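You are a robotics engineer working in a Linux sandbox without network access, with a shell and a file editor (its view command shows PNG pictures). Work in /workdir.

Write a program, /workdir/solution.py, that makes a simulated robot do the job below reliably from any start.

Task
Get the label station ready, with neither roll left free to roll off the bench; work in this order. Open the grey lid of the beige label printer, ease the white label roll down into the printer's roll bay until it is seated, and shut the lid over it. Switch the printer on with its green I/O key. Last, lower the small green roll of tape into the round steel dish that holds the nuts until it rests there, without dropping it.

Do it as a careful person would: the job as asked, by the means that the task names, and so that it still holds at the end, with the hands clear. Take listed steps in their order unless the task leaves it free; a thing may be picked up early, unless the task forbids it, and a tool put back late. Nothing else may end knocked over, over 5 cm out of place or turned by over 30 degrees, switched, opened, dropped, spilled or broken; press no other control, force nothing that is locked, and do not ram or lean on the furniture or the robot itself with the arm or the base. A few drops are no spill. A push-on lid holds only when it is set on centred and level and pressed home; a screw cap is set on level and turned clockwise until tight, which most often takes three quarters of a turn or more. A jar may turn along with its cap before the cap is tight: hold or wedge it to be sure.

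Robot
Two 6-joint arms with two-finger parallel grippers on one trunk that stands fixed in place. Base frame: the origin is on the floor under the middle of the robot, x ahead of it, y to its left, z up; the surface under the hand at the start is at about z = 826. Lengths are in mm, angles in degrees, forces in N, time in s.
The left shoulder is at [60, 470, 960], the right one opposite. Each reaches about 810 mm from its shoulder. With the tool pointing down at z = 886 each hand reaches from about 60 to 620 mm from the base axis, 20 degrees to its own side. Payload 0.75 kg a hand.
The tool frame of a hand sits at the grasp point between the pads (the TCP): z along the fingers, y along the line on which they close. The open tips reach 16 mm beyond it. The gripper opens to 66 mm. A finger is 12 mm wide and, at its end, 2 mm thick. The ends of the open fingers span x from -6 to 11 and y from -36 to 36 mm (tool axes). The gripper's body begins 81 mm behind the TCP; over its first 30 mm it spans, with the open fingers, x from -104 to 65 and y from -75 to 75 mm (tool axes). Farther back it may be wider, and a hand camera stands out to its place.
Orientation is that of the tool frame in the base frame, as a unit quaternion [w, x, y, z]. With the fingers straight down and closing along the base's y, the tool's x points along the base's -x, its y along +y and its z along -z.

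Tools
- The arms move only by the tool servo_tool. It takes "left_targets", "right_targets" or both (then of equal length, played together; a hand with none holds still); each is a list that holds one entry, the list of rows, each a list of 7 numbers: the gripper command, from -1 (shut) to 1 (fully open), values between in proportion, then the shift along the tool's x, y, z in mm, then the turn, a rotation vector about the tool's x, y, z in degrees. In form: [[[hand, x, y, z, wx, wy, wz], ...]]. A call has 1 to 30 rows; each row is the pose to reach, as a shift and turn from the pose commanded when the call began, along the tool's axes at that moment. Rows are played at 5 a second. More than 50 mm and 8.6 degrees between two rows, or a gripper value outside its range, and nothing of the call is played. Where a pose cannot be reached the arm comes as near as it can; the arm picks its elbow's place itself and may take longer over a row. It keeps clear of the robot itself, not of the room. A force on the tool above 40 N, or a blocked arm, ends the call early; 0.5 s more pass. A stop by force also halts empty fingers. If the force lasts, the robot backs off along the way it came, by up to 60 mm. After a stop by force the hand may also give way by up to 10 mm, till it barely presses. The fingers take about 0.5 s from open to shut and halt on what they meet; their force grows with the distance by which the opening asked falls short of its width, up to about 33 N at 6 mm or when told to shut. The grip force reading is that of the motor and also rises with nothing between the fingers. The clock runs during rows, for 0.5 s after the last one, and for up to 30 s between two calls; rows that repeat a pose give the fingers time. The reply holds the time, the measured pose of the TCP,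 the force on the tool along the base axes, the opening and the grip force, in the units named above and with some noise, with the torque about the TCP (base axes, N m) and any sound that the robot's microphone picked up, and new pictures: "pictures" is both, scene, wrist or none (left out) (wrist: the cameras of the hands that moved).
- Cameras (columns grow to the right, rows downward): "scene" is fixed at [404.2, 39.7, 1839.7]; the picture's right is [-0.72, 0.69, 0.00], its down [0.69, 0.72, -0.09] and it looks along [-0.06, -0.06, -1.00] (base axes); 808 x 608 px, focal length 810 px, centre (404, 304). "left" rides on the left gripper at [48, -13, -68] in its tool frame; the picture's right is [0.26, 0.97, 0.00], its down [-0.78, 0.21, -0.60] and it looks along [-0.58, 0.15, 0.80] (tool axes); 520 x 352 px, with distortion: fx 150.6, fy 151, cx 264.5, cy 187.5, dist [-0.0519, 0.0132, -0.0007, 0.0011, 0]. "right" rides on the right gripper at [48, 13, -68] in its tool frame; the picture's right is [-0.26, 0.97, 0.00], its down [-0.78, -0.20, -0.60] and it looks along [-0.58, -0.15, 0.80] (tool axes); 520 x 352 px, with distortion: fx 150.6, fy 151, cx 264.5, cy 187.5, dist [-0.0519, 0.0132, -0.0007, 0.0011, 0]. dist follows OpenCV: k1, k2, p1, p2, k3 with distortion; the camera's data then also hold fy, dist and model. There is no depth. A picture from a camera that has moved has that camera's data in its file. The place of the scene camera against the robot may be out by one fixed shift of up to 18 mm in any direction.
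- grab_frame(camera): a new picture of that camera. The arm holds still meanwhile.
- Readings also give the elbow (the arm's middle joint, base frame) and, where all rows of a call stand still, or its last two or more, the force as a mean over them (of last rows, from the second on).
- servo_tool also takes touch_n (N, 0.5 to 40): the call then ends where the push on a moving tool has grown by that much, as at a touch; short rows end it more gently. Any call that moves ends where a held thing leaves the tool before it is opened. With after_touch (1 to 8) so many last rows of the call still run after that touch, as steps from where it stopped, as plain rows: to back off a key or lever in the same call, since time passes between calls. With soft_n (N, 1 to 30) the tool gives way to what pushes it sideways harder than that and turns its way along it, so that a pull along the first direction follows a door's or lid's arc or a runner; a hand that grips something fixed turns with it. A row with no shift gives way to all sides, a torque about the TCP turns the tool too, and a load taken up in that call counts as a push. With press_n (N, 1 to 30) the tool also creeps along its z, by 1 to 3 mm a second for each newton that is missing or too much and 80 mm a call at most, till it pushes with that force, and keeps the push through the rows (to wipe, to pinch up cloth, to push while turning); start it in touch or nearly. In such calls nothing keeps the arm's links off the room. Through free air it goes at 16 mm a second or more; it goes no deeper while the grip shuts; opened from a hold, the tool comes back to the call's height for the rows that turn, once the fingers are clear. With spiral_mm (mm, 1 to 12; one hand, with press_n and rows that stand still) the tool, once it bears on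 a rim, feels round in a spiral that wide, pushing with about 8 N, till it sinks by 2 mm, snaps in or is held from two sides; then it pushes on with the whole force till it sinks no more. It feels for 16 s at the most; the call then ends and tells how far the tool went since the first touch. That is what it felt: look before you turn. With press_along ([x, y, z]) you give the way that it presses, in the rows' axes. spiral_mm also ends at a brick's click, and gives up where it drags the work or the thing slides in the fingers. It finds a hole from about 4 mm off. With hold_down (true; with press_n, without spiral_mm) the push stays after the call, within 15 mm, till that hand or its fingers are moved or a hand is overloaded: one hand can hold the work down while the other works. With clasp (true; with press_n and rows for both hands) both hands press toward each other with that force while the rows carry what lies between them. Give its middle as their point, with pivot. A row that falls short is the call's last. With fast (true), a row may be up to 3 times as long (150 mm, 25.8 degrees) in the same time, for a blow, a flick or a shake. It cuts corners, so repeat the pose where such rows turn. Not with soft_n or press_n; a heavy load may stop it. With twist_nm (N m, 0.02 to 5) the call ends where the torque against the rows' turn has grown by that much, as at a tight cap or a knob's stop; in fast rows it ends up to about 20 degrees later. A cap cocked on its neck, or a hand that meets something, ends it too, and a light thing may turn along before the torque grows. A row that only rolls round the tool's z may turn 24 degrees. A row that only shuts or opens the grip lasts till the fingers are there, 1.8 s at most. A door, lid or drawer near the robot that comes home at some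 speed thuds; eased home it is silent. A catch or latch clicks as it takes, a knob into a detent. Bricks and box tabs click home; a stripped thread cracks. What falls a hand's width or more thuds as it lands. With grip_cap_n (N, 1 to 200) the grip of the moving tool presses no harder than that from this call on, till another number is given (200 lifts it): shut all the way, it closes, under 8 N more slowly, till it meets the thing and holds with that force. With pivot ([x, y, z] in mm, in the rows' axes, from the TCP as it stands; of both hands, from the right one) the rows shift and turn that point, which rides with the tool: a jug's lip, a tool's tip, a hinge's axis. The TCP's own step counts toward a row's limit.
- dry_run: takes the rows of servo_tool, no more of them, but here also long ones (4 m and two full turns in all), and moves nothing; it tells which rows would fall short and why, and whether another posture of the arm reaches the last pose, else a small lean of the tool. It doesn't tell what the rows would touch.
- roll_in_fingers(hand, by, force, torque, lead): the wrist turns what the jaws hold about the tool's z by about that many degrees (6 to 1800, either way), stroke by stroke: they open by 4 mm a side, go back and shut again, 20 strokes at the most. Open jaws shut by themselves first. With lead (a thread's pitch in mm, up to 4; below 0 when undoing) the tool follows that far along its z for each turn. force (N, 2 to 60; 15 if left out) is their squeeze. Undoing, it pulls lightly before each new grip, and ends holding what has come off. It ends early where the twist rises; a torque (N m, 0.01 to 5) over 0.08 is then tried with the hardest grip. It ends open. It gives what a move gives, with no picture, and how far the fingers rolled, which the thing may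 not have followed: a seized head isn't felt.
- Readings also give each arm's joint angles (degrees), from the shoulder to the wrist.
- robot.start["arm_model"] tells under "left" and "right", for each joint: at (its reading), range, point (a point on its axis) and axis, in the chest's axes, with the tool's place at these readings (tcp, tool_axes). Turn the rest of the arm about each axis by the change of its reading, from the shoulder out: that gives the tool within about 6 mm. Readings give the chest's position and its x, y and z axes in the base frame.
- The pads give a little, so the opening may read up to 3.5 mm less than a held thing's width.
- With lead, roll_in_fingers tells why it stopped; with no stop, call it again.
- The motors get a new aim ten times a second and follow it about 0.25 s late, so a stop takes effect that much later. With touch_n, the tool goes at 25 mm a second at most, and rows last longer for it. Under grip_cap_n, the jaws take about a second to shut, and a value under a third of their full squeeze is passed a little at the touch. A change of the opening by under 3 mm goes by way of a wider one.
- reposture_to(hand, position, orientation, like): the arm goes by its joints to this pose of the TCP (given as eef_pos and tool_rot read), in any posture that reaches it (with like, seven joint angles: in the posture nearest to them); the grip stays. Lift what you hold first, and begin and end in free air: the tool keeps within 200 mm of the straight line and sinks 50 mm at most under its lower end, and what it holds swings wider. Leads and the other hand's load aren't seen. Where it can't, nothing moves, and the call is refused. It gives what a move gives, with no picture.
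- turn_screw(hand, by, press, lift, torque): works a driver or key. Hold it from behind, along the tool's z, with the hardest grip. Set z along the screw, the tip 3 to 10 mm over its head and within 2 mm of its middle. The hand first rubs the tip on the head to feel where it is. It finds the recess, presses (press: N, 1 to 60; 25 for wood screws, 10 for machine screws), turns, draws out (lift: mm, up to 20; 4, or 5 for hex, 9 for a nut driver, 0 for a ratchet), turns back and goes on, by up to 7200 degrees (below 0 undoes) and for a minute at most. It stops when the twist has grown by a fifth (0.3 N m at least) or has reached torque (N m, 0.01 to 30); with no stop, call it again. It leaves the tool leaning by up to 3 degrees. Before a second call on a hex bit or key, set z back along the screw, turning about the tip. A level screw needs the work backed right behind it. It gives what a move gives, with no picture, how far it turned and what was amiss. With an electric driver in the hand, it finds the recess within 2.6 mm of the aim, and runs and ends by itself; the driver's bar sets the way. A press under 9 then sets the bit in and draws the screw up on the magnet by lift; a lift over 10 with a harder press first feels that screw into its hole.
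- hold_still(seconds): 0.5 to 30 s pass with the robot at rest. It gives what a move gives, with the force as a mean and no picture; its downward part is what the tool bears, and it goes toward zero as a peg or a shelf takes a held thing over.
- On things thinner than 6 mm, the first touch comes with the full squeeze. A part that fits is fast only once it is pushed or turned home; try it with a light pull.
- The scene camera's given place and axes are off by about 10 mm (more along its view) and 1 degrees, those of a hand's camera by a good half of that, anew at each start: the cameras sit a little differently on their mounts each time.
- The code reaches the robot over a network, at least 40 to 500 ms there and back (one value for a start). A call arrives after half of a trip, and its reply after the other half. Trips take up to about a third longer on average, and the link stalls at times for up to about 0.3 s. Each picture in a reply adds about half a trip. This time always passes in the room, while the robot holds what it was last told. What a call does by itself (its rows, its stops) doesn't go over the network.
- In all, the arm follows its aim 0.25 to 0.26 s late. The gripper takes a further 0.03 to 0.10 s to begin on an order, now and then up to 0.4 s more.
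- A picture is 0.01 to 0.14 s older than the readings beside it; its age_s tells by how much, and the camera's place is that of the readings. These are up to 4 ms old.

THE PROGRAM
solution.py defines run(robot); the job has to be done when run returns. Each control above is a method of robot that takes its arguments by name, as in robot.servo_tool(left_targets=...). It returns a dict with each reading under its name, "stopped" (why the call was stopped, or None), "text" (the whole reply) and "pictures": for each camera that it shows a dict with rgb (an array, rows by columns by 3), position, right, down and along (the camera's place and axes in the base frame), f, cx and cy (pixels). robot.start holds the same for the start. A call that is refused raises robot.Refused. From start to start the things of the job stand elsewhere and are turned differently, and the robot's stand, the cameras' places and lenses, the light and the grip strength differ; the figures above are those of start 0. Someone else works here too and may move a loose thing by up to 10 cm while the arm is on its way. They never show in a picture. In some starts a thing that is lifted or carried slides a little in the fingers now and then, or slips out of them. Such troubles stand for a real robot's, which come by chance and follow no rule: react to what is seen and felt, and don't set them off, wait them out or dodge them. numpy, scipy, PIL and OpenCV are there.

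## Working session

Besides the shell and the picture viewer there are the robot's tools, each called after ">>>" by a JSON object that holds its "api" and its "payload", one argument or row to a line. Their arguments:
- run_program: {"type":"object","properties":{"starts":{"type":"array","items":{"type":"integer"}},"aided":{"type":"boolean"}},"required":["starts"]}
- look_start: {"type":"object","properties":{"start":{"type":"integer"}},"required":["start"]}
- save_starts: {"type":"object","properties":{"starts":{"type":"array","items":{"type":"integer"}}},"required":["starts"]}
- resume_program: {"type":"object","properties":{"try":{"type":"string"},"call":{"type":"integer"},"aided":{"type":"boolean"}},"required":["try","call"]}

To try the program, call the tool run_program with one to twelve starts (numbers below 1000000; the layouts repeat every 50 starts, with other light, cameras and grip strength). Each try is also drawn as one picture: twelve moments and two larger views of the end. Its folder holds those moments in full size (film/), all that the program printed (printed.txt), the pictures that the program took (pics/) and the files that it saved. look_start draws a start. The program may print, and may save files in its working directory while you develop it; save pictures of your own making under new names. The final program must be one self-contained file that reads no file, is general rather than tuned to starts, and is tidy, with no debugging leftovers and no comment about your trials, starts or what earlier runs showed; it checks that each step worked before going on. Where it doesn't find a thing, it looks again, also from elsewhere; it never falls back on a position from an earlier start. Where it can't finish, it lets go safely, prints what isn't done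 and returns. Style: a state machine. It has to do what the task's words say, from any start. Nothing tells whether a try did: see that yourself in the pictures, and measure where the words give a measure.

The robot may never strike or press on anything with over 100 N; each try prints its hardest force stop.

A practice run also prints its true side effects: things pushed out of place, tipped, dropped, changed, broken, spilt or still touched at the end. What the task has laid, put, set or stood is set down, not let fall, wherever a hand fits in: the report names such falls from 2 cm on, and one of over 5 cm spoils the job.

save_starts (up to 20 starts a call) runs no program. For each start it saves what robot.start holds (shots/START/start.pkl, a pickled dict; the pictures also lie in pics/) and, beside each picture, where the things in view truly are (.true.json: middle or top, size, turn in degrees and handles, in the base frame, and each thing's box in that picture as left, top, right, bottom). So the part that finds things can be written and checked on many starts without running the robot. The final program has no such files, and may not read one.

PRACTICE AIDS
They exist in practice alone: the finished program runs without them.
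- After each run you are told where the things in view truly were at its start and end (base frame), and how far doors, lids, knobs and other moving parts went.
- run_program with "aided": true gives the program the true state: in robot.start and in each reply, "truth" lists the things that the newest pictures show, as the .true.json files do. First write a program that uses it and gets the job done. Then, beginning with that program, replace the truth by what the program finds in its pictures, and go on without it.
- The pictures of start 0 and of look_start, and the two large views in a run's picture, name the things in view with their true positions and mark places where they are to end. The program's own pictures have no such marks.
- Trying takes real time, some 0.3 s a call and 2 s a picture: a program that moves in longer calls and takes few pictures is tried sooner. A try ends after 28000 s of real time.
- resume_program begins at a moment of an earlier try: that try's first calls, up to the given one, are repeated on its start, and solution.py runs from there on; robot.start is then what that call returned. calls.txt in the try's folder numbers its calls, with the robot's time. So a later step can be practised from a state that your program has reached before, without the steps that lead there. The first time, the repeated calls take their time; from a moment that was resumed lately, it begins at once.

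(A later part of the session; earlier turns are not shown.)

View /workdir/dev/c.jpg

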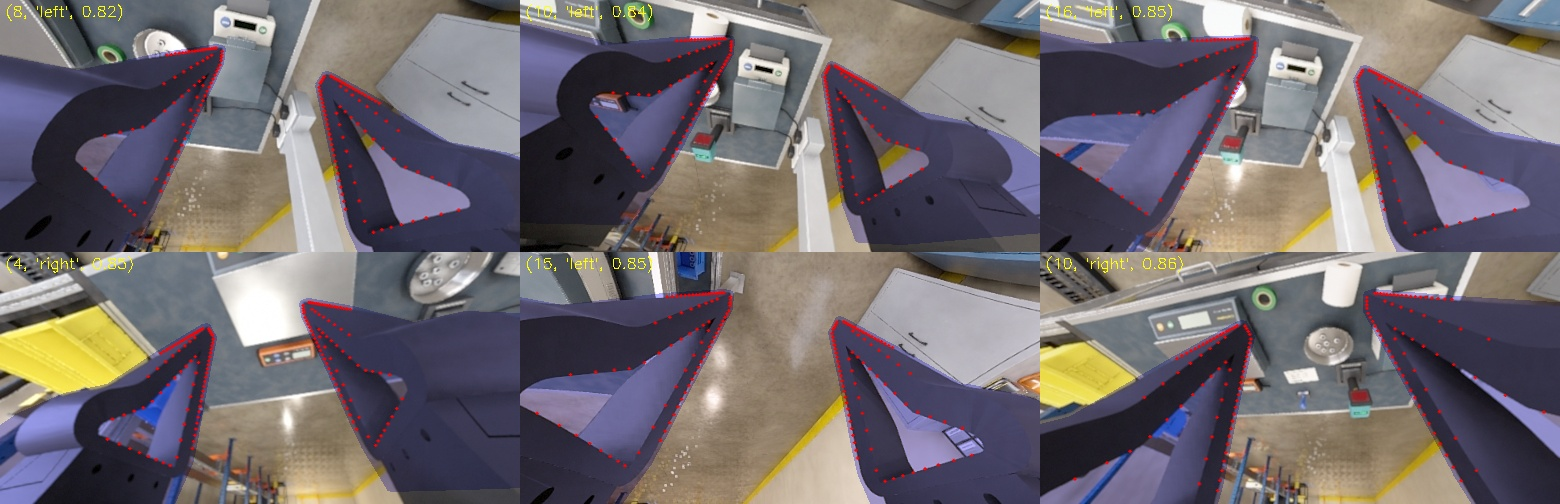

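```bash
cd /workdir; ls -la . src dev runs; cat src/00_head.py src/10_geom.py src/20_view.py
```

```text
.:
total 44
drwxr-xr-x  8 agent agent 4096 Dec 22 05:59 .
drwxr-xr-x 22 root  root  4096 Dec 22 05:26 ..
drwxr-xr-x  2 agent agent 4096 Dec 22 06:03 dev
drwxr-xr-x  2 agent agent 4096 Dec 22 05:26 pics
drwxr-xr-x 10 agent agent 4096 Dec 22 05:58 runs
drwxr-xr-x 22 agent agent 4096 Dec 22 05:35 shots
-rw-r--r--  1 agent agent 4963 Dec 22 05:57 solution.py
drwxr-xr-x  2 agent agent 4096 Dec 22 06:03 src
drwxr-xr-x  3 agent agent 4096 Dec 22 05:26 start0

dev:
total 2280
drwxr-xr-x 2 agent agent   4096 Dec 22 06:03 .
drwxr-xr-x 8 agent agent   4096 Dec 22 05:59 ..
-rw-r--r-- 1 agent agent   1979 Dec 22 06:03 L.py
-rw-r--r-- 1 agent agent 263146 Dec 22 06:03 c.jpg
-rw-r--r-- 1 agent agent 189430 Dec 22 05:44 c2.jpg
-rw-r--r-- 1 agent agent   1194 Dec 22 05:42 cam.py
-rw-r--r-- 1 agent agent    869 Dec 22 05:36 crop.py
-rw-r--r-- 1 agent agent    739 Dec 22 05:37 e1.py
-rw-r--r-- 1 agent agent    883 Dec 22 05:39 e2.py
-rw-r--r-- 1 agent agent   1314 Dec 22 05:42 e3.py
-rw-r--r-- 1 agent agent    960 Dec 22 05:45 e4.py
-rw-r--r-- 1 agent agent    247 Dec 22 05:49 e5.py
-rw-r--r-- 1 agent agent   1027 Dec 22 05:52 e6.py
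-rw-r--r-- 1 agent agent    330 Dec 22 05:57 e7.py
-rw-r--r-- 1 agent agent   1177 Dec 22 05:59 fing.py
-rw-r--r-- 1 agent agent   2191 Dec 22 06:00 fing2.py
-rw-r--r-- 1 agent agent   2197 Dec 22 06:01 fing3.py
-rw-r--r-- 1 agent agent    515 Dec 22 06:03 fing4.py
-rw-r--r-- 1 agent agent    823 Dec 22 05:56 fric.py
-rw-r--r-- 1 agent agent 522331 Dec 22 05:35 m0.jpg
-rw-r--r-- 1 agent agent 531776 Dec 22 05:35 m1.jpg
-rw-r--r-- 1 agent agent 519683 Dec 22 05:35 m2.jpg
-rw-r--r-- 1 agent agent 193846 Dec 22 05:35 m3.jpg
-rwxr-xr-x 1 agent agent     47 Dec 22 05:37 mk.sh
-rw-r--r-- 1 agent agent    596 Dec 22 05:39 mont.py
-rw-r--r-- 1 agent agent   6882 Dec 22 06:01 mounts.pkl
-rw-r--r-- 1 agent agent    766 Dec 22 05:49 reach.py
-rw-r--r-- 1 agent agent   1467 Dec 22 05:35 summ.py
-rw-r--r-- 1 agent agent   4633 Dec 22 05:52 xlib.py

runs:
total 40
drwxr-xr-x 10 agent agent 4096 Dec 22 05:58 .
drwxr-xr-x  8 agent agent 4096 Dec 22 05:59 ..
drwxr-xr-x  4 agent agent 4096 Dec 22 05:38 002_start0
drwxr-xr-x  4 agent agent 4096 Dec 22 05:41 003_start0
drwxr-xr-x  4 agent agent 4096 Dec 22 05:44 004_start0
drwxr-xr-x  4 agent agent 4096 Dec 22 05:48 005_start11
drwxr-xr-x  4 agent agent 4096 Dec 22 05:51 006_start3
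drwxr-xr-x  4 agent agent 4096 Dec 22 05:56 007_start3
drwxr-xr-x  4 agent agent 4096 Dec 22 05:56 007_start6
drwxr-xr-x  4 agent agent 4096 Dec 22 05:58 008_start7

src:
total 40
drwxr-xr-x 2 agent agent 4096 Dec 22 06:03 .
drwxr-xr-x 8 agent agent 4096 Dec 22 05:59 ..
-rw-r--r-- 1 agent agent  181 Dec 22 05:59 00_head.py
-rw-r--r-- 1 agent agent 1570 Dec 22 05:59 10_geom.py
-rw-r--r-- 1 agent agent 9437 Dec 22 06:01 20_view.py
-rw-r--r-- 1 agent agent 8854 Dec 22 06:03 30_models.py
"""Gets the label station ready: loads the label printer, switches it on, puts the tape in the dish."""

import cv2
import numpy as np
from scipy.spatial.transform import Rotation

# ---------------------------------------------------------------- geometry

UP = np.array([0.0, 0.0, 1.0])


def vec(*values):
    return np.array(values, float)


def unit(v):
    return v / np.maximum(np.linalg.norm(v, axis=-1, keepdims=True), 1e-9)


def turn(rotvec):
    """Rotation matrix of a rotation vector in degrees."""
    return cv2.Rodrigues(np.radians(np.asarray(rotvec, float)))[0]


def rotvec(matrix):
    return Rotation.from_matrix(matrix).as_rotvec(degrees=True)


def rot_y(angle):
    return turn([0, angle, 0])


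def rot_z(angle):
    return turn([0, 0, angle])


def wrap(angle):
    return (angle + 180) % 360 - 180


def heading(v):
    return np.degrees(np.arctan2(v[1], v[0]))


def level(azimuth):
    return rot_z(azimuth)[:, 0]


class Pose:
    """A rigid frame: place p and axes R (as columns)."""

    def __init__(self, p=(0, 0, 0), R=np.eye(3)):
        self.p, self.R = np.array(p, float), np.array(R, float)

    def __call__(self, points):
        return np.asarray(points, float) @ self.R.T + self.p

    def __matmul__(self, other):
        return Pose(self(other.p), self.R @ other.R)

    def inv(self):
        return Pose(-self.R.T @ self.p, self.R.T)

    def shifted(self, shift):
        return Pose(self.p + shift, self.R)

    def nudged(self, step):
        """Shifted by step[:3] and turned about its own origin by step[3:], both in the outer axes."""
        return Pose(self.p + step[:3], turn(step[3:]) @ self.R)

    def step_to(self, other):
        return np.r_[other.p - self.p, rotvec(other.R @ self.R.T)]


# ---------------------------------------------------------------- pictures and edge fitting

GREY = vec(1, 1, 1) / 3
ANY = vec(0, 0, 0)


class View:
    """A picture with its lens and the pose of its camera."""

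    def __init__(self, picture):
        self.rgb = np.ascontiguousarray(picture["rgb"][..., :3]).astype(np.float32)
        axes = np.array([picture["right"], picture["down"], picture["along"]], float).T
        self.pose = Pose(picture["position"], Rotation.from_matrix(axes).as_matrix())
        self.focal = vec(picture["f"], picture.get("fy", picture["f"]))
        self.centre = vec(picture["cx"], picture["cy"]) - 0.5
        self.dist = np.array(picture.get("dist", np.zeros(5)), float)
        self.hidden = np.zeros(self.rgb.shape[:2], np.uint8)

    def project(self, points):
        local = (np.asarray(points, float) - self.pose.p) @ self.pose.R
        depth = np.maximum(local[..., 2], 0.2 * np.linalg.norm(local, axis=-1) + 1e-9)
        x, y = local[..., 0] / depth, local[..., 1] / depth
        k1, k2, p1, p2, k3 = self.dist
        r = x * x + y * y
        gain = 1 + r * (k1 + r * (k2 + r * k3))
        bent = np.stack([x * gain + 2 * p1 * x * y + p2 * (r + 2 * x * x),
                         y * gain + 2 * p2 * x * y + p1 * (r + 2 * y * y)], -1)
        return bent * self.focal + self.centre

    def rays(self, pixels):
        pixels = np.asarray(pixels, float)
        flat = ((pixels - self.centre) / self.focal).reshape(-1, 1, 2)
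        flat = cv2.undistortPoints(flat, np.eye(3), self.dist).reshape(pixels.shape)
        return unit(np.concatenate([flat, np.ones_like(flat[..., :1])], -1)) @ self.pose.R.T

    def on_level(self, pixels, z):
        """The points at height z that these pixels show."""
        rays = self.rays(pixels)
        return self.pose.p + rays * ((z - self.pose.p[2]) / np.minimum(rays[..., 2:], -0.02))

    def sample(self, pixels, image=None):
        pixels = np.clip(pixels, -50, 2000).astype(np.float32)
        image = self.rgb if image is None else image
        flat = pixels.reshape(-1, 2)
        grid = np.resize(flat, (-(-len(flat) // 512), 512, 2))
        values = cv2.remap(image, grid, None, cv2.INTER_LINEAR, borderMode=cv2.BORDER_REPLICATE)
        return values.reshape(-1, *image.shape[2:])[:len(flat)].reshape(pixels.shape[:-1] + image.shape[2:])

    def shows(self, pixels, margin=3):
        rows, cols = self.hidden.shape
        inside = np.all((pixels >= margin) & (pixels <= vec(cols, rows) - 1 - margin), -1)
        return inside & (self.sample(pixels, self.hidden) == 0)

    def hide(self, corners, grow=0):
        """Marks what lies behind the convex hull of these points as not seen."""
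        hull = cv2.convexHull(np.round(np.clip(self.project(corners), -3000, 3000)).astype(np.int32))
        cv2.fillConvexPoly(self.hidden, hull, 255)
        if grow:
            cv2.polylines(self.hidden, [hull], True, 255, 2 * grow)


class Edges:
    """Points on a thing's edges, each with its tangent, the way to its brighter side, and the
    mix of colours in which that side is brighter (ANY: whatever change of colour)."""

    def __init__(self, points, tangents, bright, mix=GREY):
        self.points = np.asarray(points, float).reshape(-1, 3)
        self.tangents, self.bright, self.mix = (
            np.broadcast_to(a, self.points.shape) for a in (tangents, bright, mix))

    def _parts(self):
        return self.points, self.tangents, self.bright, self.mix

    def __len__(self):
        return len(self.points)

    def __add__(self, other):
        return Edges(*(np.vstack(pair) for pair in zip(self._parts(), other._parts())))

    def __getitem__(self, chosen):
        return Edges(*(a[chosen] for a in self._parts()))

    def placed(self, pose):
        return Edges(pose(self.points), self.tangents @ pose.R.T, self.bright @ pose.R.T, self.mix)

    def in_picture(self, view):
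        """Pixels, and unit normals towards the brighter side."""
        pixels = view.project(self.points)
        along = unit(view.project(self.points + 0.2 * self.tangents) - pixels)
        normals = np.stack([-along[..., 1], along[..., 0]], -1)
        side = np.sum((view.project(self.points + 0.2 * self.bright) - pixels) * normals, -1)
        return pixels, normals * np.where(side < 0, -1, 1)[..., None]


NO_EDGES = Edges(np.zeros((0, 3)), 0, 0)


def line(start, end, bright, count, mix=GREY):
    start, end = np.asarray(start, float), np.asarray(end, float)
    share = (np.arange(count)[:, None] + 0.5) / count
    return Edges(start + share * (end - start), unit(end - start), np.asarray(bright, float), mix)


def ring(centre, radius, outward, count, mix=GREY):
    """A circle round the z axis; outward is 1 where the outside is the brighter side, else -1."""
    angle = np.arange(count) * 2 * np.pi / count
    spokes = np.stack([np.cos(angle), np.sin(angle), 0 * angle], -1)
    return Edges(centre + radius * spokes, np.cross(UP, spokes), outward * spokes, mix)


def contrast(change, mix):
    return np.where(mix.any(-1), np.sum(change * mix, -1), np.linalg.norm(change, axis=-1) / np.sqrt(3))


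def find_steps(view, pixels, normals, mix, reach):
    """Offset along each normal of the best step in brightness, and that step's height."""
    offsets = np.arange(-reach - 1.5, reach + 1.6, 0.5)
    along = np.stack([normals[:, 1], -normals[:, 0]], -1)[:, None]
    track = pixels[:, None] + offsets[:, None] * normals[:, None]
    profile = sum(view.sample(track + side * along) for side in (-1, 0, 1)) / 3
    steps, offsets = contrast(profile[:, 4:] - profile[:, :-4], mix[:, None]), offsets[2:-2]
    peak = (steps[:, 1:-1] >= steps[:, :-2]) & (steps[:, 1:-1] >= steps[:, 2:])
    merit = peak * np.sqrt(np.maximum(steps[:, 1:-1], 0)) * np.exp(-0.5 * (offsets[1:-1] / reach) ** 2)
    best, rows = merit.argmax(1) + 1, np.arange(len(pixels))
    before, top, after = (steps[rows, best + k] for k in (-1, 0, 1))
    fine = np.clip(0.25 * (after - before) / np.maximum(2 * top - before - after, 1e-3), -0.25, 0.25)
    return offsets[best] + fine, top * (merit.max(1) > 0)


def fit_edges(targets, pose, prior, reaches=(8, 5, 3, 2, 2), faint=5.0):
    """Moves a pose until its model edges lie on the pictures' edges.

    targets holds (view, function from a pose to its visible edges in its own frame); prior gives
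    weighted residuals of a pose. Returns the pose and the numbers of points that fit and were tried."""
    fitting = tried = 0
    for reach in reaches:
        matches, tried = [], 0
        for view, model in targets:
            edges = model(pose)
            if not len(edges):
                continue
            pixels, normals = edges.placed(pose).in_picture(view)
            seen = view.shows(pixels)
            if not seen.any():
                continue
            offset, height = find_steps(view, pixels[seen], normals[seen], edges.mix[seen], reach)
            found = pixels[seen] + offset[:, None] * normals[seen]
            trust = np.clip((height - faint) / (3 * faint), 0, 1) * view.shows(found)
            matches.append((view, edges.points[seen], found, normals[seen], trust))
            tried += int(seen.sum())
        if not matches:
            return pose, 0, 0
        trust = np.concatenate([m[4] for m in matches])

        def misfit(trial):
            return np.concatenate([np.sum((v.project(trial(p)) - f) * n, -1) for v, p, f, n, _ in matches])

        for scale in np.geomspace(reach / 2, max(reach / 5, 0.5), 4):
            error, held = misfit(pose), prior(pose)
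            weight = np.sqrt(trust) / (1 + (error / scale) ** 2) / max(scale, 0.8)
            trials = [pose.nudged(0.01 * axis) for axis in np.eye(6)]
            slope = np.array([np.r_[(misfit(t) - error) * weight, prior(t) - held] for t in trials]).T / 0.01
            step = np.linalg.solve(slope.T @ slope + 1e-4 * np.eye(6), -slope.T @ np.r_[error * weight, held])
            pose = pose.nudged(step)
        fitting = int(np.sum((np.abs(misfit(pose)) < 1.0) & (trust > 0.1)))
    return pose, fitting, tried


def near(pose, mm, degrees):
    """A prior that holds a pose near this one."""
    spread = np.r_[np.ones(3) * mm, np.ones(3) * degrees]
    return lambda trial: pose.step_to(trial) / spread


def best_shifts(targets, pose, shifts, blur, count=1):
    """The pose shifted so that its edges meet the most steps in the pictures, best first."""
    score = np.zeros(len(shifts))
    for view, model in targets:
        edges = model(pose).placed(pose)
        _, normals = edges.in_picture(view)
        smooth = cv2.GaussianBlur(view.rgb, (0, 0), blur / 2)
        for first in range(0, len(shifts), 500):
            pixels = view.project(edges.points + shifts[first:first + 500, None])
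            step = view.sample(pixels + blur * normals, smooth) - view.sample(pixels - blur * normals, smooth)
            step = np.maximum(contrast(step, edges.mix), 0)
            score[first:first + 500] += np.sum(step / (step + 15) * view.shows(pixels), 1)
    chosen = []
    for _ in range(count):
        chosen.append(shifts[score.argmax()])
        score[np.linalg.norm(shifts - chosen[-1], axis=1) < 6] = -1
    return [pose.shifted(shift) for shift in chosen]


def lattice(spans, pitch):
    axes = [np.arange(-(span // pitch), span // pitch + 1) * pitch for span in spans]
    return np.stack(np.meshgrid(*axes), -1).reshape(-1, 3).astype(float)
```

```bash
cd /workdir; cat src/30_models.py; cat dev/L.py; cat dev/xlib.py; nproc; free -g
```

```text
# ---------------------------------------------------------------- shapes of the hand and the things (mm)

BENCH_Z = 826.0

TIP_X, TIP_Z, TOE_IN = 3.0, 15.5, 0.096
FINGER_FACE_LINES = [((-1.5, 15.5), (-24.2, -48.7), 24), ((-0.5, 15.5), (7.3, 15.5), 4),
                     ((10.8, 1.3), (19.0, -37.7), 8), ((0.5, -7.0), (-16.8, -56.2), 8),
                     ((3.2, -7.0), (11.0, -43.7), 8), ((11.0, -43.7), (19.8, -53.2), 4),
                     ((-16.0, -56.5), (18.0, -56.5), 8)]


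def finger_edges(gap):
    edges = NO_EDGES
    for side in (-1, 1):
        for start, end, count in FINGER_FACE_LINES:
            ends = [(x, side * (gap / 2 + TOE_IN * (TIP_Z - z)), z) for x, z in (start, end)]
            edges += line(*ends, UP, count, ANY)
        edges += line((7.8, side * (gap / 2 + 3.2), TIP_Z), (14.9, side * (gap / 2 + 15.1), -15.7), UP, 18, ANY)
    return edges


def finger_hulls(gap):
    """Corner points of convex pieces that together cover the fingers, in the tool frame."""
    sections = [(TIP_Z, -1.5, 8.0, 3.2), (-16, -12.7, 15, 15.2), (-39, -21, 19.5, 22), (-46, -23.5, 26.5, 24),
                (-53, -25.5, 29, 26), (-66, -24, 27, 28)]
    rings = [[[(x, side * (gap / 2 + y), z) for x in (far, near_x) for y in (TOE_IN * (TIP_Z - z), back)]
              for z, far, near_x, back in sections] for side in (-1, 1)]
    return [np.array(a + b) for finger in rings for a, b in zip(finger, finger[1:])]


class Block:
    """A box with rounded edges, evenly shaded from 0 (black) to 1 (white); a shade of None marks
    one that only hides things."""

    def __init__(self, x, y, z, shade, rounding=0.0, pose=Pose()):
        self.low, self.high = np.array([x, y, z], float).T
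        self.shade, self.rounding, self.pose = shade, rounding, pose

    def hits(self, eye, rays):
        """How far along each ray the box begins; infinite for a miss."""
        origin, rays = self.pose.inv()(eye), rays @ self.pose.R + 1e-9
        ends = np.array([(self.low - origin) / rays, (self.high - origin) / rays])
        enter, leave = ends.min(0).max(1), ends.max(0).min(1)
        return np.where((enter < leave) & (enter > 0), enter, np.inf)

    def distance(self, points):
        local = self.pose.inv()(points)
        return np.linalg.norm(np.maximum(np.maximum(self.low - local, local - self.high), 0), axis=-1)

    def outline(self, eye, pitch):
        """Its silhouette from this eye, with the outward side as the bright one; also the points
        of the unrounded box that belong to it."""
        eye, edges, sharp = self.pose.inv()(eye), NO_EDGES, [np.zeros((0, 3))]
        bounds, axes = np.array([self.low, self.high]), np.eye(3)
        facing = np.array([eye < self.low, eye > self.high])
        for along, (a, b) in enumerate(((1, 2), (0, 2), (0, 1))):
            count = int((self.high - self.low)[along] // pitch)
            for i, j in ((0, 0), (0, 1), (1, 0), (1, 1)):
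                if count == 0 or facing[i, a] == facing[j, b]:
                    continue
                ends = np.array([self.low + self.rounding, self.high - self.rounding])
                ends[:, a], ends[:, b] = bounds[i, a], bounds[j, b]
                corner = (2 * i - 1) * axes[a] + (2 * j - 1) * axes[b]
                out = unit(np.cross(axes[along], ends[0] - eye))
                out *= np.sign(out @ corner)
                sharp.append(line(*ends, out, count).points)
                edges += line(*(ends + self.rounding * (out - corner)), out, count)
        return edges.placed(self.pose), self.pose(np.vstack(sharp))


def unblocked(edges, eye, blocks):
    if not len(edges) or not blocks:
        return edges
    reach = np.linalg.norm(edges.points - eye, axis=1)
    return edges[np.min([b.hits(eye, unit(edges.points - eye)) for b in blocks], 0) > reach - 3]


def block_edges(blocks, eye, pitch, ground=0.2):
    """The visible silhouette edges of a group of blocks that part two different shades."""
    edges = NO_EDGES
    shades = np.array([np.nan if b.shade is None else b.shade for b in blocks] + [ground])
    for block in blocks:
        if block.shade is None:
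            continue
        outline, sharp = block.outline(eye, pitch)
        rays = unit(sharp + 0.3 * outline.bright - eye)
        depths = np.array([b.hits(eye, rays) for b in blocks] + [np.full(len(rays), 1e9)])
        beyond = shades[depths.argmin(0)] - block.shade
        keep = (depths.min(0) > np.linalg.norm(sharp - eye, axis=1) - 3) & (np.abs(beyond) > 0.02)
        mix = np.where(np.abs(beyond[:, None]) > 0.3, GREY, ANY)
        edges += Edges(outline.points, outline.tangents, outline.bright * np.sign(beyond)[:, None], mix)[keep]
    return edges


# The printer's frame lies midway between its two keys, level with their tops: x back, y left, z up.
PANEL_Z = 903.0
POWER_KEY, PRINT_KEY = vec(0, 40, 0), vec(0, -40, 0)
HINGE = vec(180, 0, 0)
BAY_X, BAY_HALF_WIDTH, BAY_FLOOR = 103.0, 47.0, -65.0
M = dict(top=-1., front=-20., back=180., half=65., bottom=-72., r=4., bx0=49., bx1=157., bw=47., d0=-9., d1=9., dw=25.,
         p0=40., p1=50., pw=44., pz=2., l0=34., l1=178., lw=64., lz0=0., lz1=50., t0=17., tw=30., tz0=26., tz1=34., rg=9., rb=11.,
         s0=-25., s1=-18., sw=44., y0=-56., yw=45., yz0=-36., yz1=-33., hz=0., floor=-65.)


def lid_pose(angle):
    """Carries points of the shut lid to where they are at this opening."""
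    return Pose(HINGE, rot_y(angle)) @ Pose(-HINGE)


def body_blocks():
    m = M
    z, y = (m['bottom'], m['top']), (-m['half'], m['half'])
    return [Block((m['front'], m['bx0']), y, z, 0.9, m['r']), Block((m['bx1'], m['back']), y, z, 0.9, m['r']),
            Block((m['bx0'], m['bx1']), (m['bw'], y[1]), z, 0.9, m['r']), Block((m['bx0'], m['bx1']), (y[0], -m['bw']), z, 0.9, m['r']),
            Block((m['bx0'], m['bx1']), (-m['bw'], m['bw']), (-70, m['floor']), 0.2),
            Block((m['d0'], m['d1']), (-m['dw'], m['dw']), (m['top'] - 1, m['top'] + 0.3), 0.05),
            Block((m['p0'], m['p1']), (-m['pw'], m['pw']), (m['pz'] - 10, m['pz']), 0.1, 4.9),
            Block((m['front'] - 1, -19), (-m['sw'], m['sw']), (m['s0'], m['s1']), 0.05),
            Block((m['y0'], m['front']), (-m['yw'], m['yw']), (m['yz0'], m['yz1']), None)]


def lid_blocks(angle):
    m, pose = M, lid_pose(angle)
    return [Block((m['l0'], m['l1']), (-m['lw'], m['lw']), (m['lz0'], m['lz1']), 0.35, 1.0, pose),
            Block((m['t0'], m['l0']), (-m['tw'], m['tw']), (m['tz0'], m['tz1']), 0.4, 2.0, pose)]


def printer_edges(eye, lid_angle):
    blocks = body_blocks() + lid_blocks(lid_angle)
    keys = ring(POWER_KEY, M['rg'], 1, 16, vec(0.7, 0, 0.3)) + ring(PRINT_KEY, M['rb'], 1, 16, vec(0.7, 0.3, 0))
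    return block_edges(blocks, eye, 5.0) + (unblocked(keys, eye, blocks) if eye[2] > 5 else NO_EDGES)


# The label roll's frame lies in its middle, with z along its axis.
ROLL_RADIUS, ROLL_HALF, CORE_RADIUS, CORE_RING = 38.0, 40.0, 12.5, 14.0


def cylinder_edges(eye, radius, half, count, mix=GREY):
    """The silhouette of a cylinder round z that is brighter than what is round it."""
    edges = NO_EDGES
    for end in (-1, 1):
        rim = ring(vec(0, 0, end * half), radius, 1, count)
        side_seen = np.sum((eye - rim.points) * rim.bright, 1) > 0
        inward = -rim.bright if end * eye[2] > half else -end * UP
        edges += Edges(rim.points, rim.tangents, inward, mix)[side_seen != (end * eye[2] > half)]
    off_axis = np.hypot(eye[0], eye[1])
    if off_axis > radius + 1:
        for side in (-1, 1):
            spoke = level(heading(eye) + side * np.degrees(np.arccos(radius / off_axis)))
            steps = max(int(count * half / (np.pi * radius)), 1)
            edges += line(radius * spoke - half * UP, radius * spoke + half * UP, -spoke, steps, mix)
    return edges


def roll_edges(eye):
    edges = cylinder_edges(eye, ROLL_RADIUS, ROLL_HALF, 48)
    if abs(eye[2]) - ROLL_HALF > 0.15 * np.linalg.norm(eye):
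        edges += ring(vec(0, 0, np.sign(eye[2]) * ROLL_HALF), CORE_RING, 1, 20, vec(0, 0.3, 0.7))
    return edges


def seen_from(view, model, *args):
    """A target for fit_edges, from a model that takes the eye's place in the thing's frame."""
    return view, lambda pose: model(pose.inv()(view.pose.p), *args)


def calibrate_mount(shots):
    """The correction to a hand camera's given pose, in the tool frame, from the fingers' edges.

    shots holds (view in the tool frame, finger gap). Returns it with the share of points that fit."""
    targets = [(view, lambda pose, edges=finger_edges(gap): edges) for view, gap in shots]
    starts = best_shifts(targets, Pose(), lattice((16, 16, 22), 2), 2.5, 4)
    fits = [fit_edges(targets, pose, near(Pose(), 6, 0.5), (6, 4, 3, 2, 2), 3) for pose in starts]
    pose, fitting, tried = max(fits, key=lambda fit: fit[1])
    return pose.inv(), fitting / max(tried, 1)


import glob,pickle,json,sys
for _f in sorted(glob.glob('/workdir/src/[0-8]*.py')): exec(compile(open(_f).read(),_f,'exec'))
np.set_printoptions(precision=2,suppress=True,linewidth=200)
def q2R(q): return Rotation.from_quat([q[1],q[2],q[3],q[0]]).as_matrix()
def truth(s):
    T={}
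    for c in ['left','right','scene']:
        for t in json.load(open(f'/workdir/shots/{s}/pics/000_{c}.true.json'))['things']: T[t['name']]=t
    return T
def start(s): return pickle.load(open(f'/workdir/shots/{s}/start.pkl','rb'))
def toolpose(r,h): return Pose(r[h+'_eef_pos'],q2R(r[h+'_tool_rot']))
def draw(view,edges=None,s=2,gamma=.75,col=(0,0,255),label=None,box=None):
    o=(255*(view.rgb[:,:,::-1]/255.)**gamma).astype(np.uint8)
    o[view.hidden>0]=(o[view.hidden>0]*[1,.7,.7]).astype(np.uint8)
    x0,y0,x1,y1=box or (0,0,o.shape[1],o.shape[0])
    o=cv2.warpAffine(o,np.array([[s,0,(.5-x0)*s-.5],[0,s,(.5-y0)*s-.5]]),(int((x1-x0)*s),int((y1-y0)*s)),flags=cv2.INTER_CUBIC)
    for e,c in zip(edges if isinstance(edges,list) else [edges],[col,(0,255,0),(255,0,255),(255,255,0)]):
        if e is None or not len(e): continue
        for p in (view.project(e.points if isinstance(e,Edges) else e)+.5-[x0,y0])*s-.5:
            if np.all(np.abs(p)<5000): cv2.circle(o,tuple(np.round(p*8).astype(int)),8,c,-1,cv2.LINE_AA,3)
    if label is not None: cv2.putText(o,str(label),(5,16),0,.5,(0,255,255),1)
    return o
def sheet(ims,cols,f='/workdir/dev/c.jpg'):
    h=max(i.shape[0] for i in ims); w=max(i.shape[1] for i in ims)
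    ims=[cv2.copyMakeBorder(i,0,h-i.shape[0],0,w-i.shape[1],0) for i in ims]
    while len(ims)%cols: ims.append(ims[0]*0)
    cv2.imwrite(f,np.vstack([np.hstack(ims[i:i+cols]) for i in range(0,len(ims),cols)]))
def tview(r,h):
    v=View(r['pictures'][h]); v.pose=toolpose(r,h).inv()@v.pose; return v
def wview(r,h,mount):
    v=tview(r,h); t=toolpose(r,h); v.pose=t@mount@v.pose
    for hull in finger_hulls(r[h+'_finger_gap']): v.hide(t(hull),3)
    return v
import numpy as np, cv2, pickle
from scipy.spatial.transform import Rotation as Rot
np.set_printoptions(precision=1,suppress=True,linewidth=200)
R0=np.diag([-1.,1,-1])
def rx(a): return Rot.from_euler('x',a,degrees=True).as_matrix()
def ry(a): return Rot.from_euler('y',a,degrees=True).as_matrix()
def rz(a): return Rot.from_euler('z',a,degrees=True).as_matrix()
def ori(yaw=0,pitch=0,roll=0): return rz(yaw)@ry(-pitch)@R0@rz(roll)
def q2R(q): return Rot.from_quat([q[1],q[2],q[3],q[0]]).as_matrix()
def rv(R): return Rot.from_matrix(R).as_rotvec(degrees=True)
def Rv(v): return Rot.from_rotvec(v,degrees=True).as_matrix()
class X:
    def __init__(s,robot):
        s.r=robot; s.last=robot.start; s.log=[]
        s.cmd={h:[np.array(s.last[h+'_eef_pos']),q2R(s.last[h+'_tool_rot'])] for h in('left','right')}
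        s.g={'left':1,'right':1}
        s.T={}; s.truth(s.last)
    def truth(s,r):
        t=r.get('truth')
        if t:
            if isinstance(t,dict): t=t.get('things',t)
            for k in t: s.T[k['name']]=k
    def pose(s,h): return np.array(s.last[h+'_eef_pos']),q2R(s.last[h+'_tool_rot'])
    def rows(s,h,pts,step,ang):
        p0,Q0=s.cmd[h]; p,Q=p0,Q0; rows=[]; ps=[]
        for (p1,Q1,g) in pts:
            p1=np.array(p1,float); w=rv(Q.T@Q1)
            n=int(max(1,np.ceil(np.linalg.norm(p1-p)/step),np.ceil(np.linalg.norm(w)/ang)))
            for i in range(1,n+1):
                ps.append((p+(p1-p)*i/n,Q@Rv(w*i/n),g))
            p,Q=p1,Q1
        return ps
    def path(s,h,pts,step=30,ang=7,tag='',pictures=None,**kw):
        ps=s.rows(h,pts,step,ang)
        while ps:
            ch,ps=ps[:30],ps[30:]
            p0,Q0=s.cmd[h]
            rows=[[float(g),*map(float,Q0.T@(p-p0)),*map(float,rv(Q0.T@Q))] for p,Q,g in ch]
            k=dict(kw)
            if pictures and not ps: k['pictures']=pictures
            r=s.r.servo_tool(**{h+'_targets':[rows]},**k)
            s.last=r; s.truth(r); s.log.append((tag,r))
            s.g[h]=ch[-1][2]
            if r['stopped']:
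                s.cmd[h]=list(s.pose(h)); s.show(h,tag); return r
            s.cmd[h]=[ch[-1][0],ch[-1][1]]
        s.show(h,tag)
        return r
    def show(s,h,tag):
        r=s.last; p,Q=s.pose(h)
        ex=[l for l in r['text'].split('\n') if not l.startswith(('left_','right_','t:','chest')) and 'joints allow' not in l]
        print(f"{tag:10s} t{r['t']:.1f} {h[0]} p",p,'err',p-s.cmd[h][0],rv(Q@s.cmd[h][1].T),'F',np.array(r[h+'_force']),'gap',r[h+'_finger_gap'],r[h+'_finger_force'],'J',np.round(np.array(r[h+'_joint angles'])[[0,1,3,4,5,6]]),' | '.join(ex)[:300])
    def go(s,h,p,Q=None,g=None,**kw):
        return s.path(h,[(p,s.cmd[h][1] if Q is None else Q,s.g[h] if g is None else g)],**kw)
    def fix(s,h,p,Q,n=2,**kw):
        for i in range(n):
            m,M=s.pose(h)
            s.go(h,s.cmd[h][0]+(np.array(p)-m),Q@M.T@s.cmd[h][1],tag='fix',**(kw if i==n-1 else {}))
    def grab(s,c,tag=''):
        r=s.r.grab_frame(camera=c); s.truth(r); s.log.append((tag,r)); return r
    def save(s):
        pickle.dump(s.log,open('log.pkl','wb'))
def ik(h,p,Q):
    """joint angles (j1,j2,j4,j5,j6,j7) and spare reach; right arm sign convention mirrored for left"""
    s=1 if h=='right' else -1
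    W=np.array(p)-199.7*Q[:,2]-np.array([60,-470*s,960.])
    a=np.degrees(np.arctan2(W[1],W[0])); r=np.hypot(W[0],W[1]); d=np.linalg.norm(W)
    L1,L2=305.9,300.
    e=np.degrees(np.arccos(np.clip((d*d-L1*L1-L2*L2)/(2*L1*L2),-1,1)))
    up=np.degrees(np.arctan2(r,W[2]))-np.degrees(np.arctan2(L2*np.sin(np.radians(e)),L1+L2*np.cos(np.radians(e))))
    F=rz(a)@ry(up+e)
    M=F.T@Q
    j5,j6,j7=Rot.from_matrix(M).as_euler('ZYZ',degrees=True)
    return np.array([s*a,up-11.3,e+11.3,s*j5,j6,s*j7]),L1+L2-d

def tcp(tip,Q,d=15): return np.array(tip)-Q[:,2]*d
def fk(h,q):
    s=1 if h=='right' else -1
    A=rz(s*q[0]); U=A@ry(q[1]+11.3); F=A@ry(q[1]+q[2]); Q=F@rz(s*q[3])@ry(q[4])@rz(s*q[5])
    return np.array([60,-470*s,960.])+305.9*U[:,2]+300*F[:,2]+199.7*Q[:,2],Q
def ikn(h,p,Q,like):
    q,sp=ik(h,p,Q); w=lambda a:(a+180)%360-180
    q2=np.array([*q[:3],w(q[3]+180),-q[4],w(q[5]+180)])
    return min((q,q2),key=lambda v:np.abs(v-like)[3:].sum())
def joints(r,h): return np.array(r[h+'_joint angles'])[[0,1,3,4,5,6]]
def like7(q): return [float(v) for v in (q[0],q[1],0,*q[2:])]
def quat(Q): q=Rot.from_matrix(Q).as_quat(); return [float(v) for v in (q[3],*q[:3])]
def repost(x,h,p,Q,q,tag='repost'):
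    r=x.r.reposture_to(hand=h,position=[float(v) for v in p],orientation=quat(Q),like=like7(q))
    x.last=r; x.cmd[h]=[np.array(p,float),Q]; x.log.append((tag,r)); x.show(h,tag); return r
2
               total        used        free      shared  buff/cache   available
Mem:               3           0           3           0           0           3
Swap:              0           0           0
```

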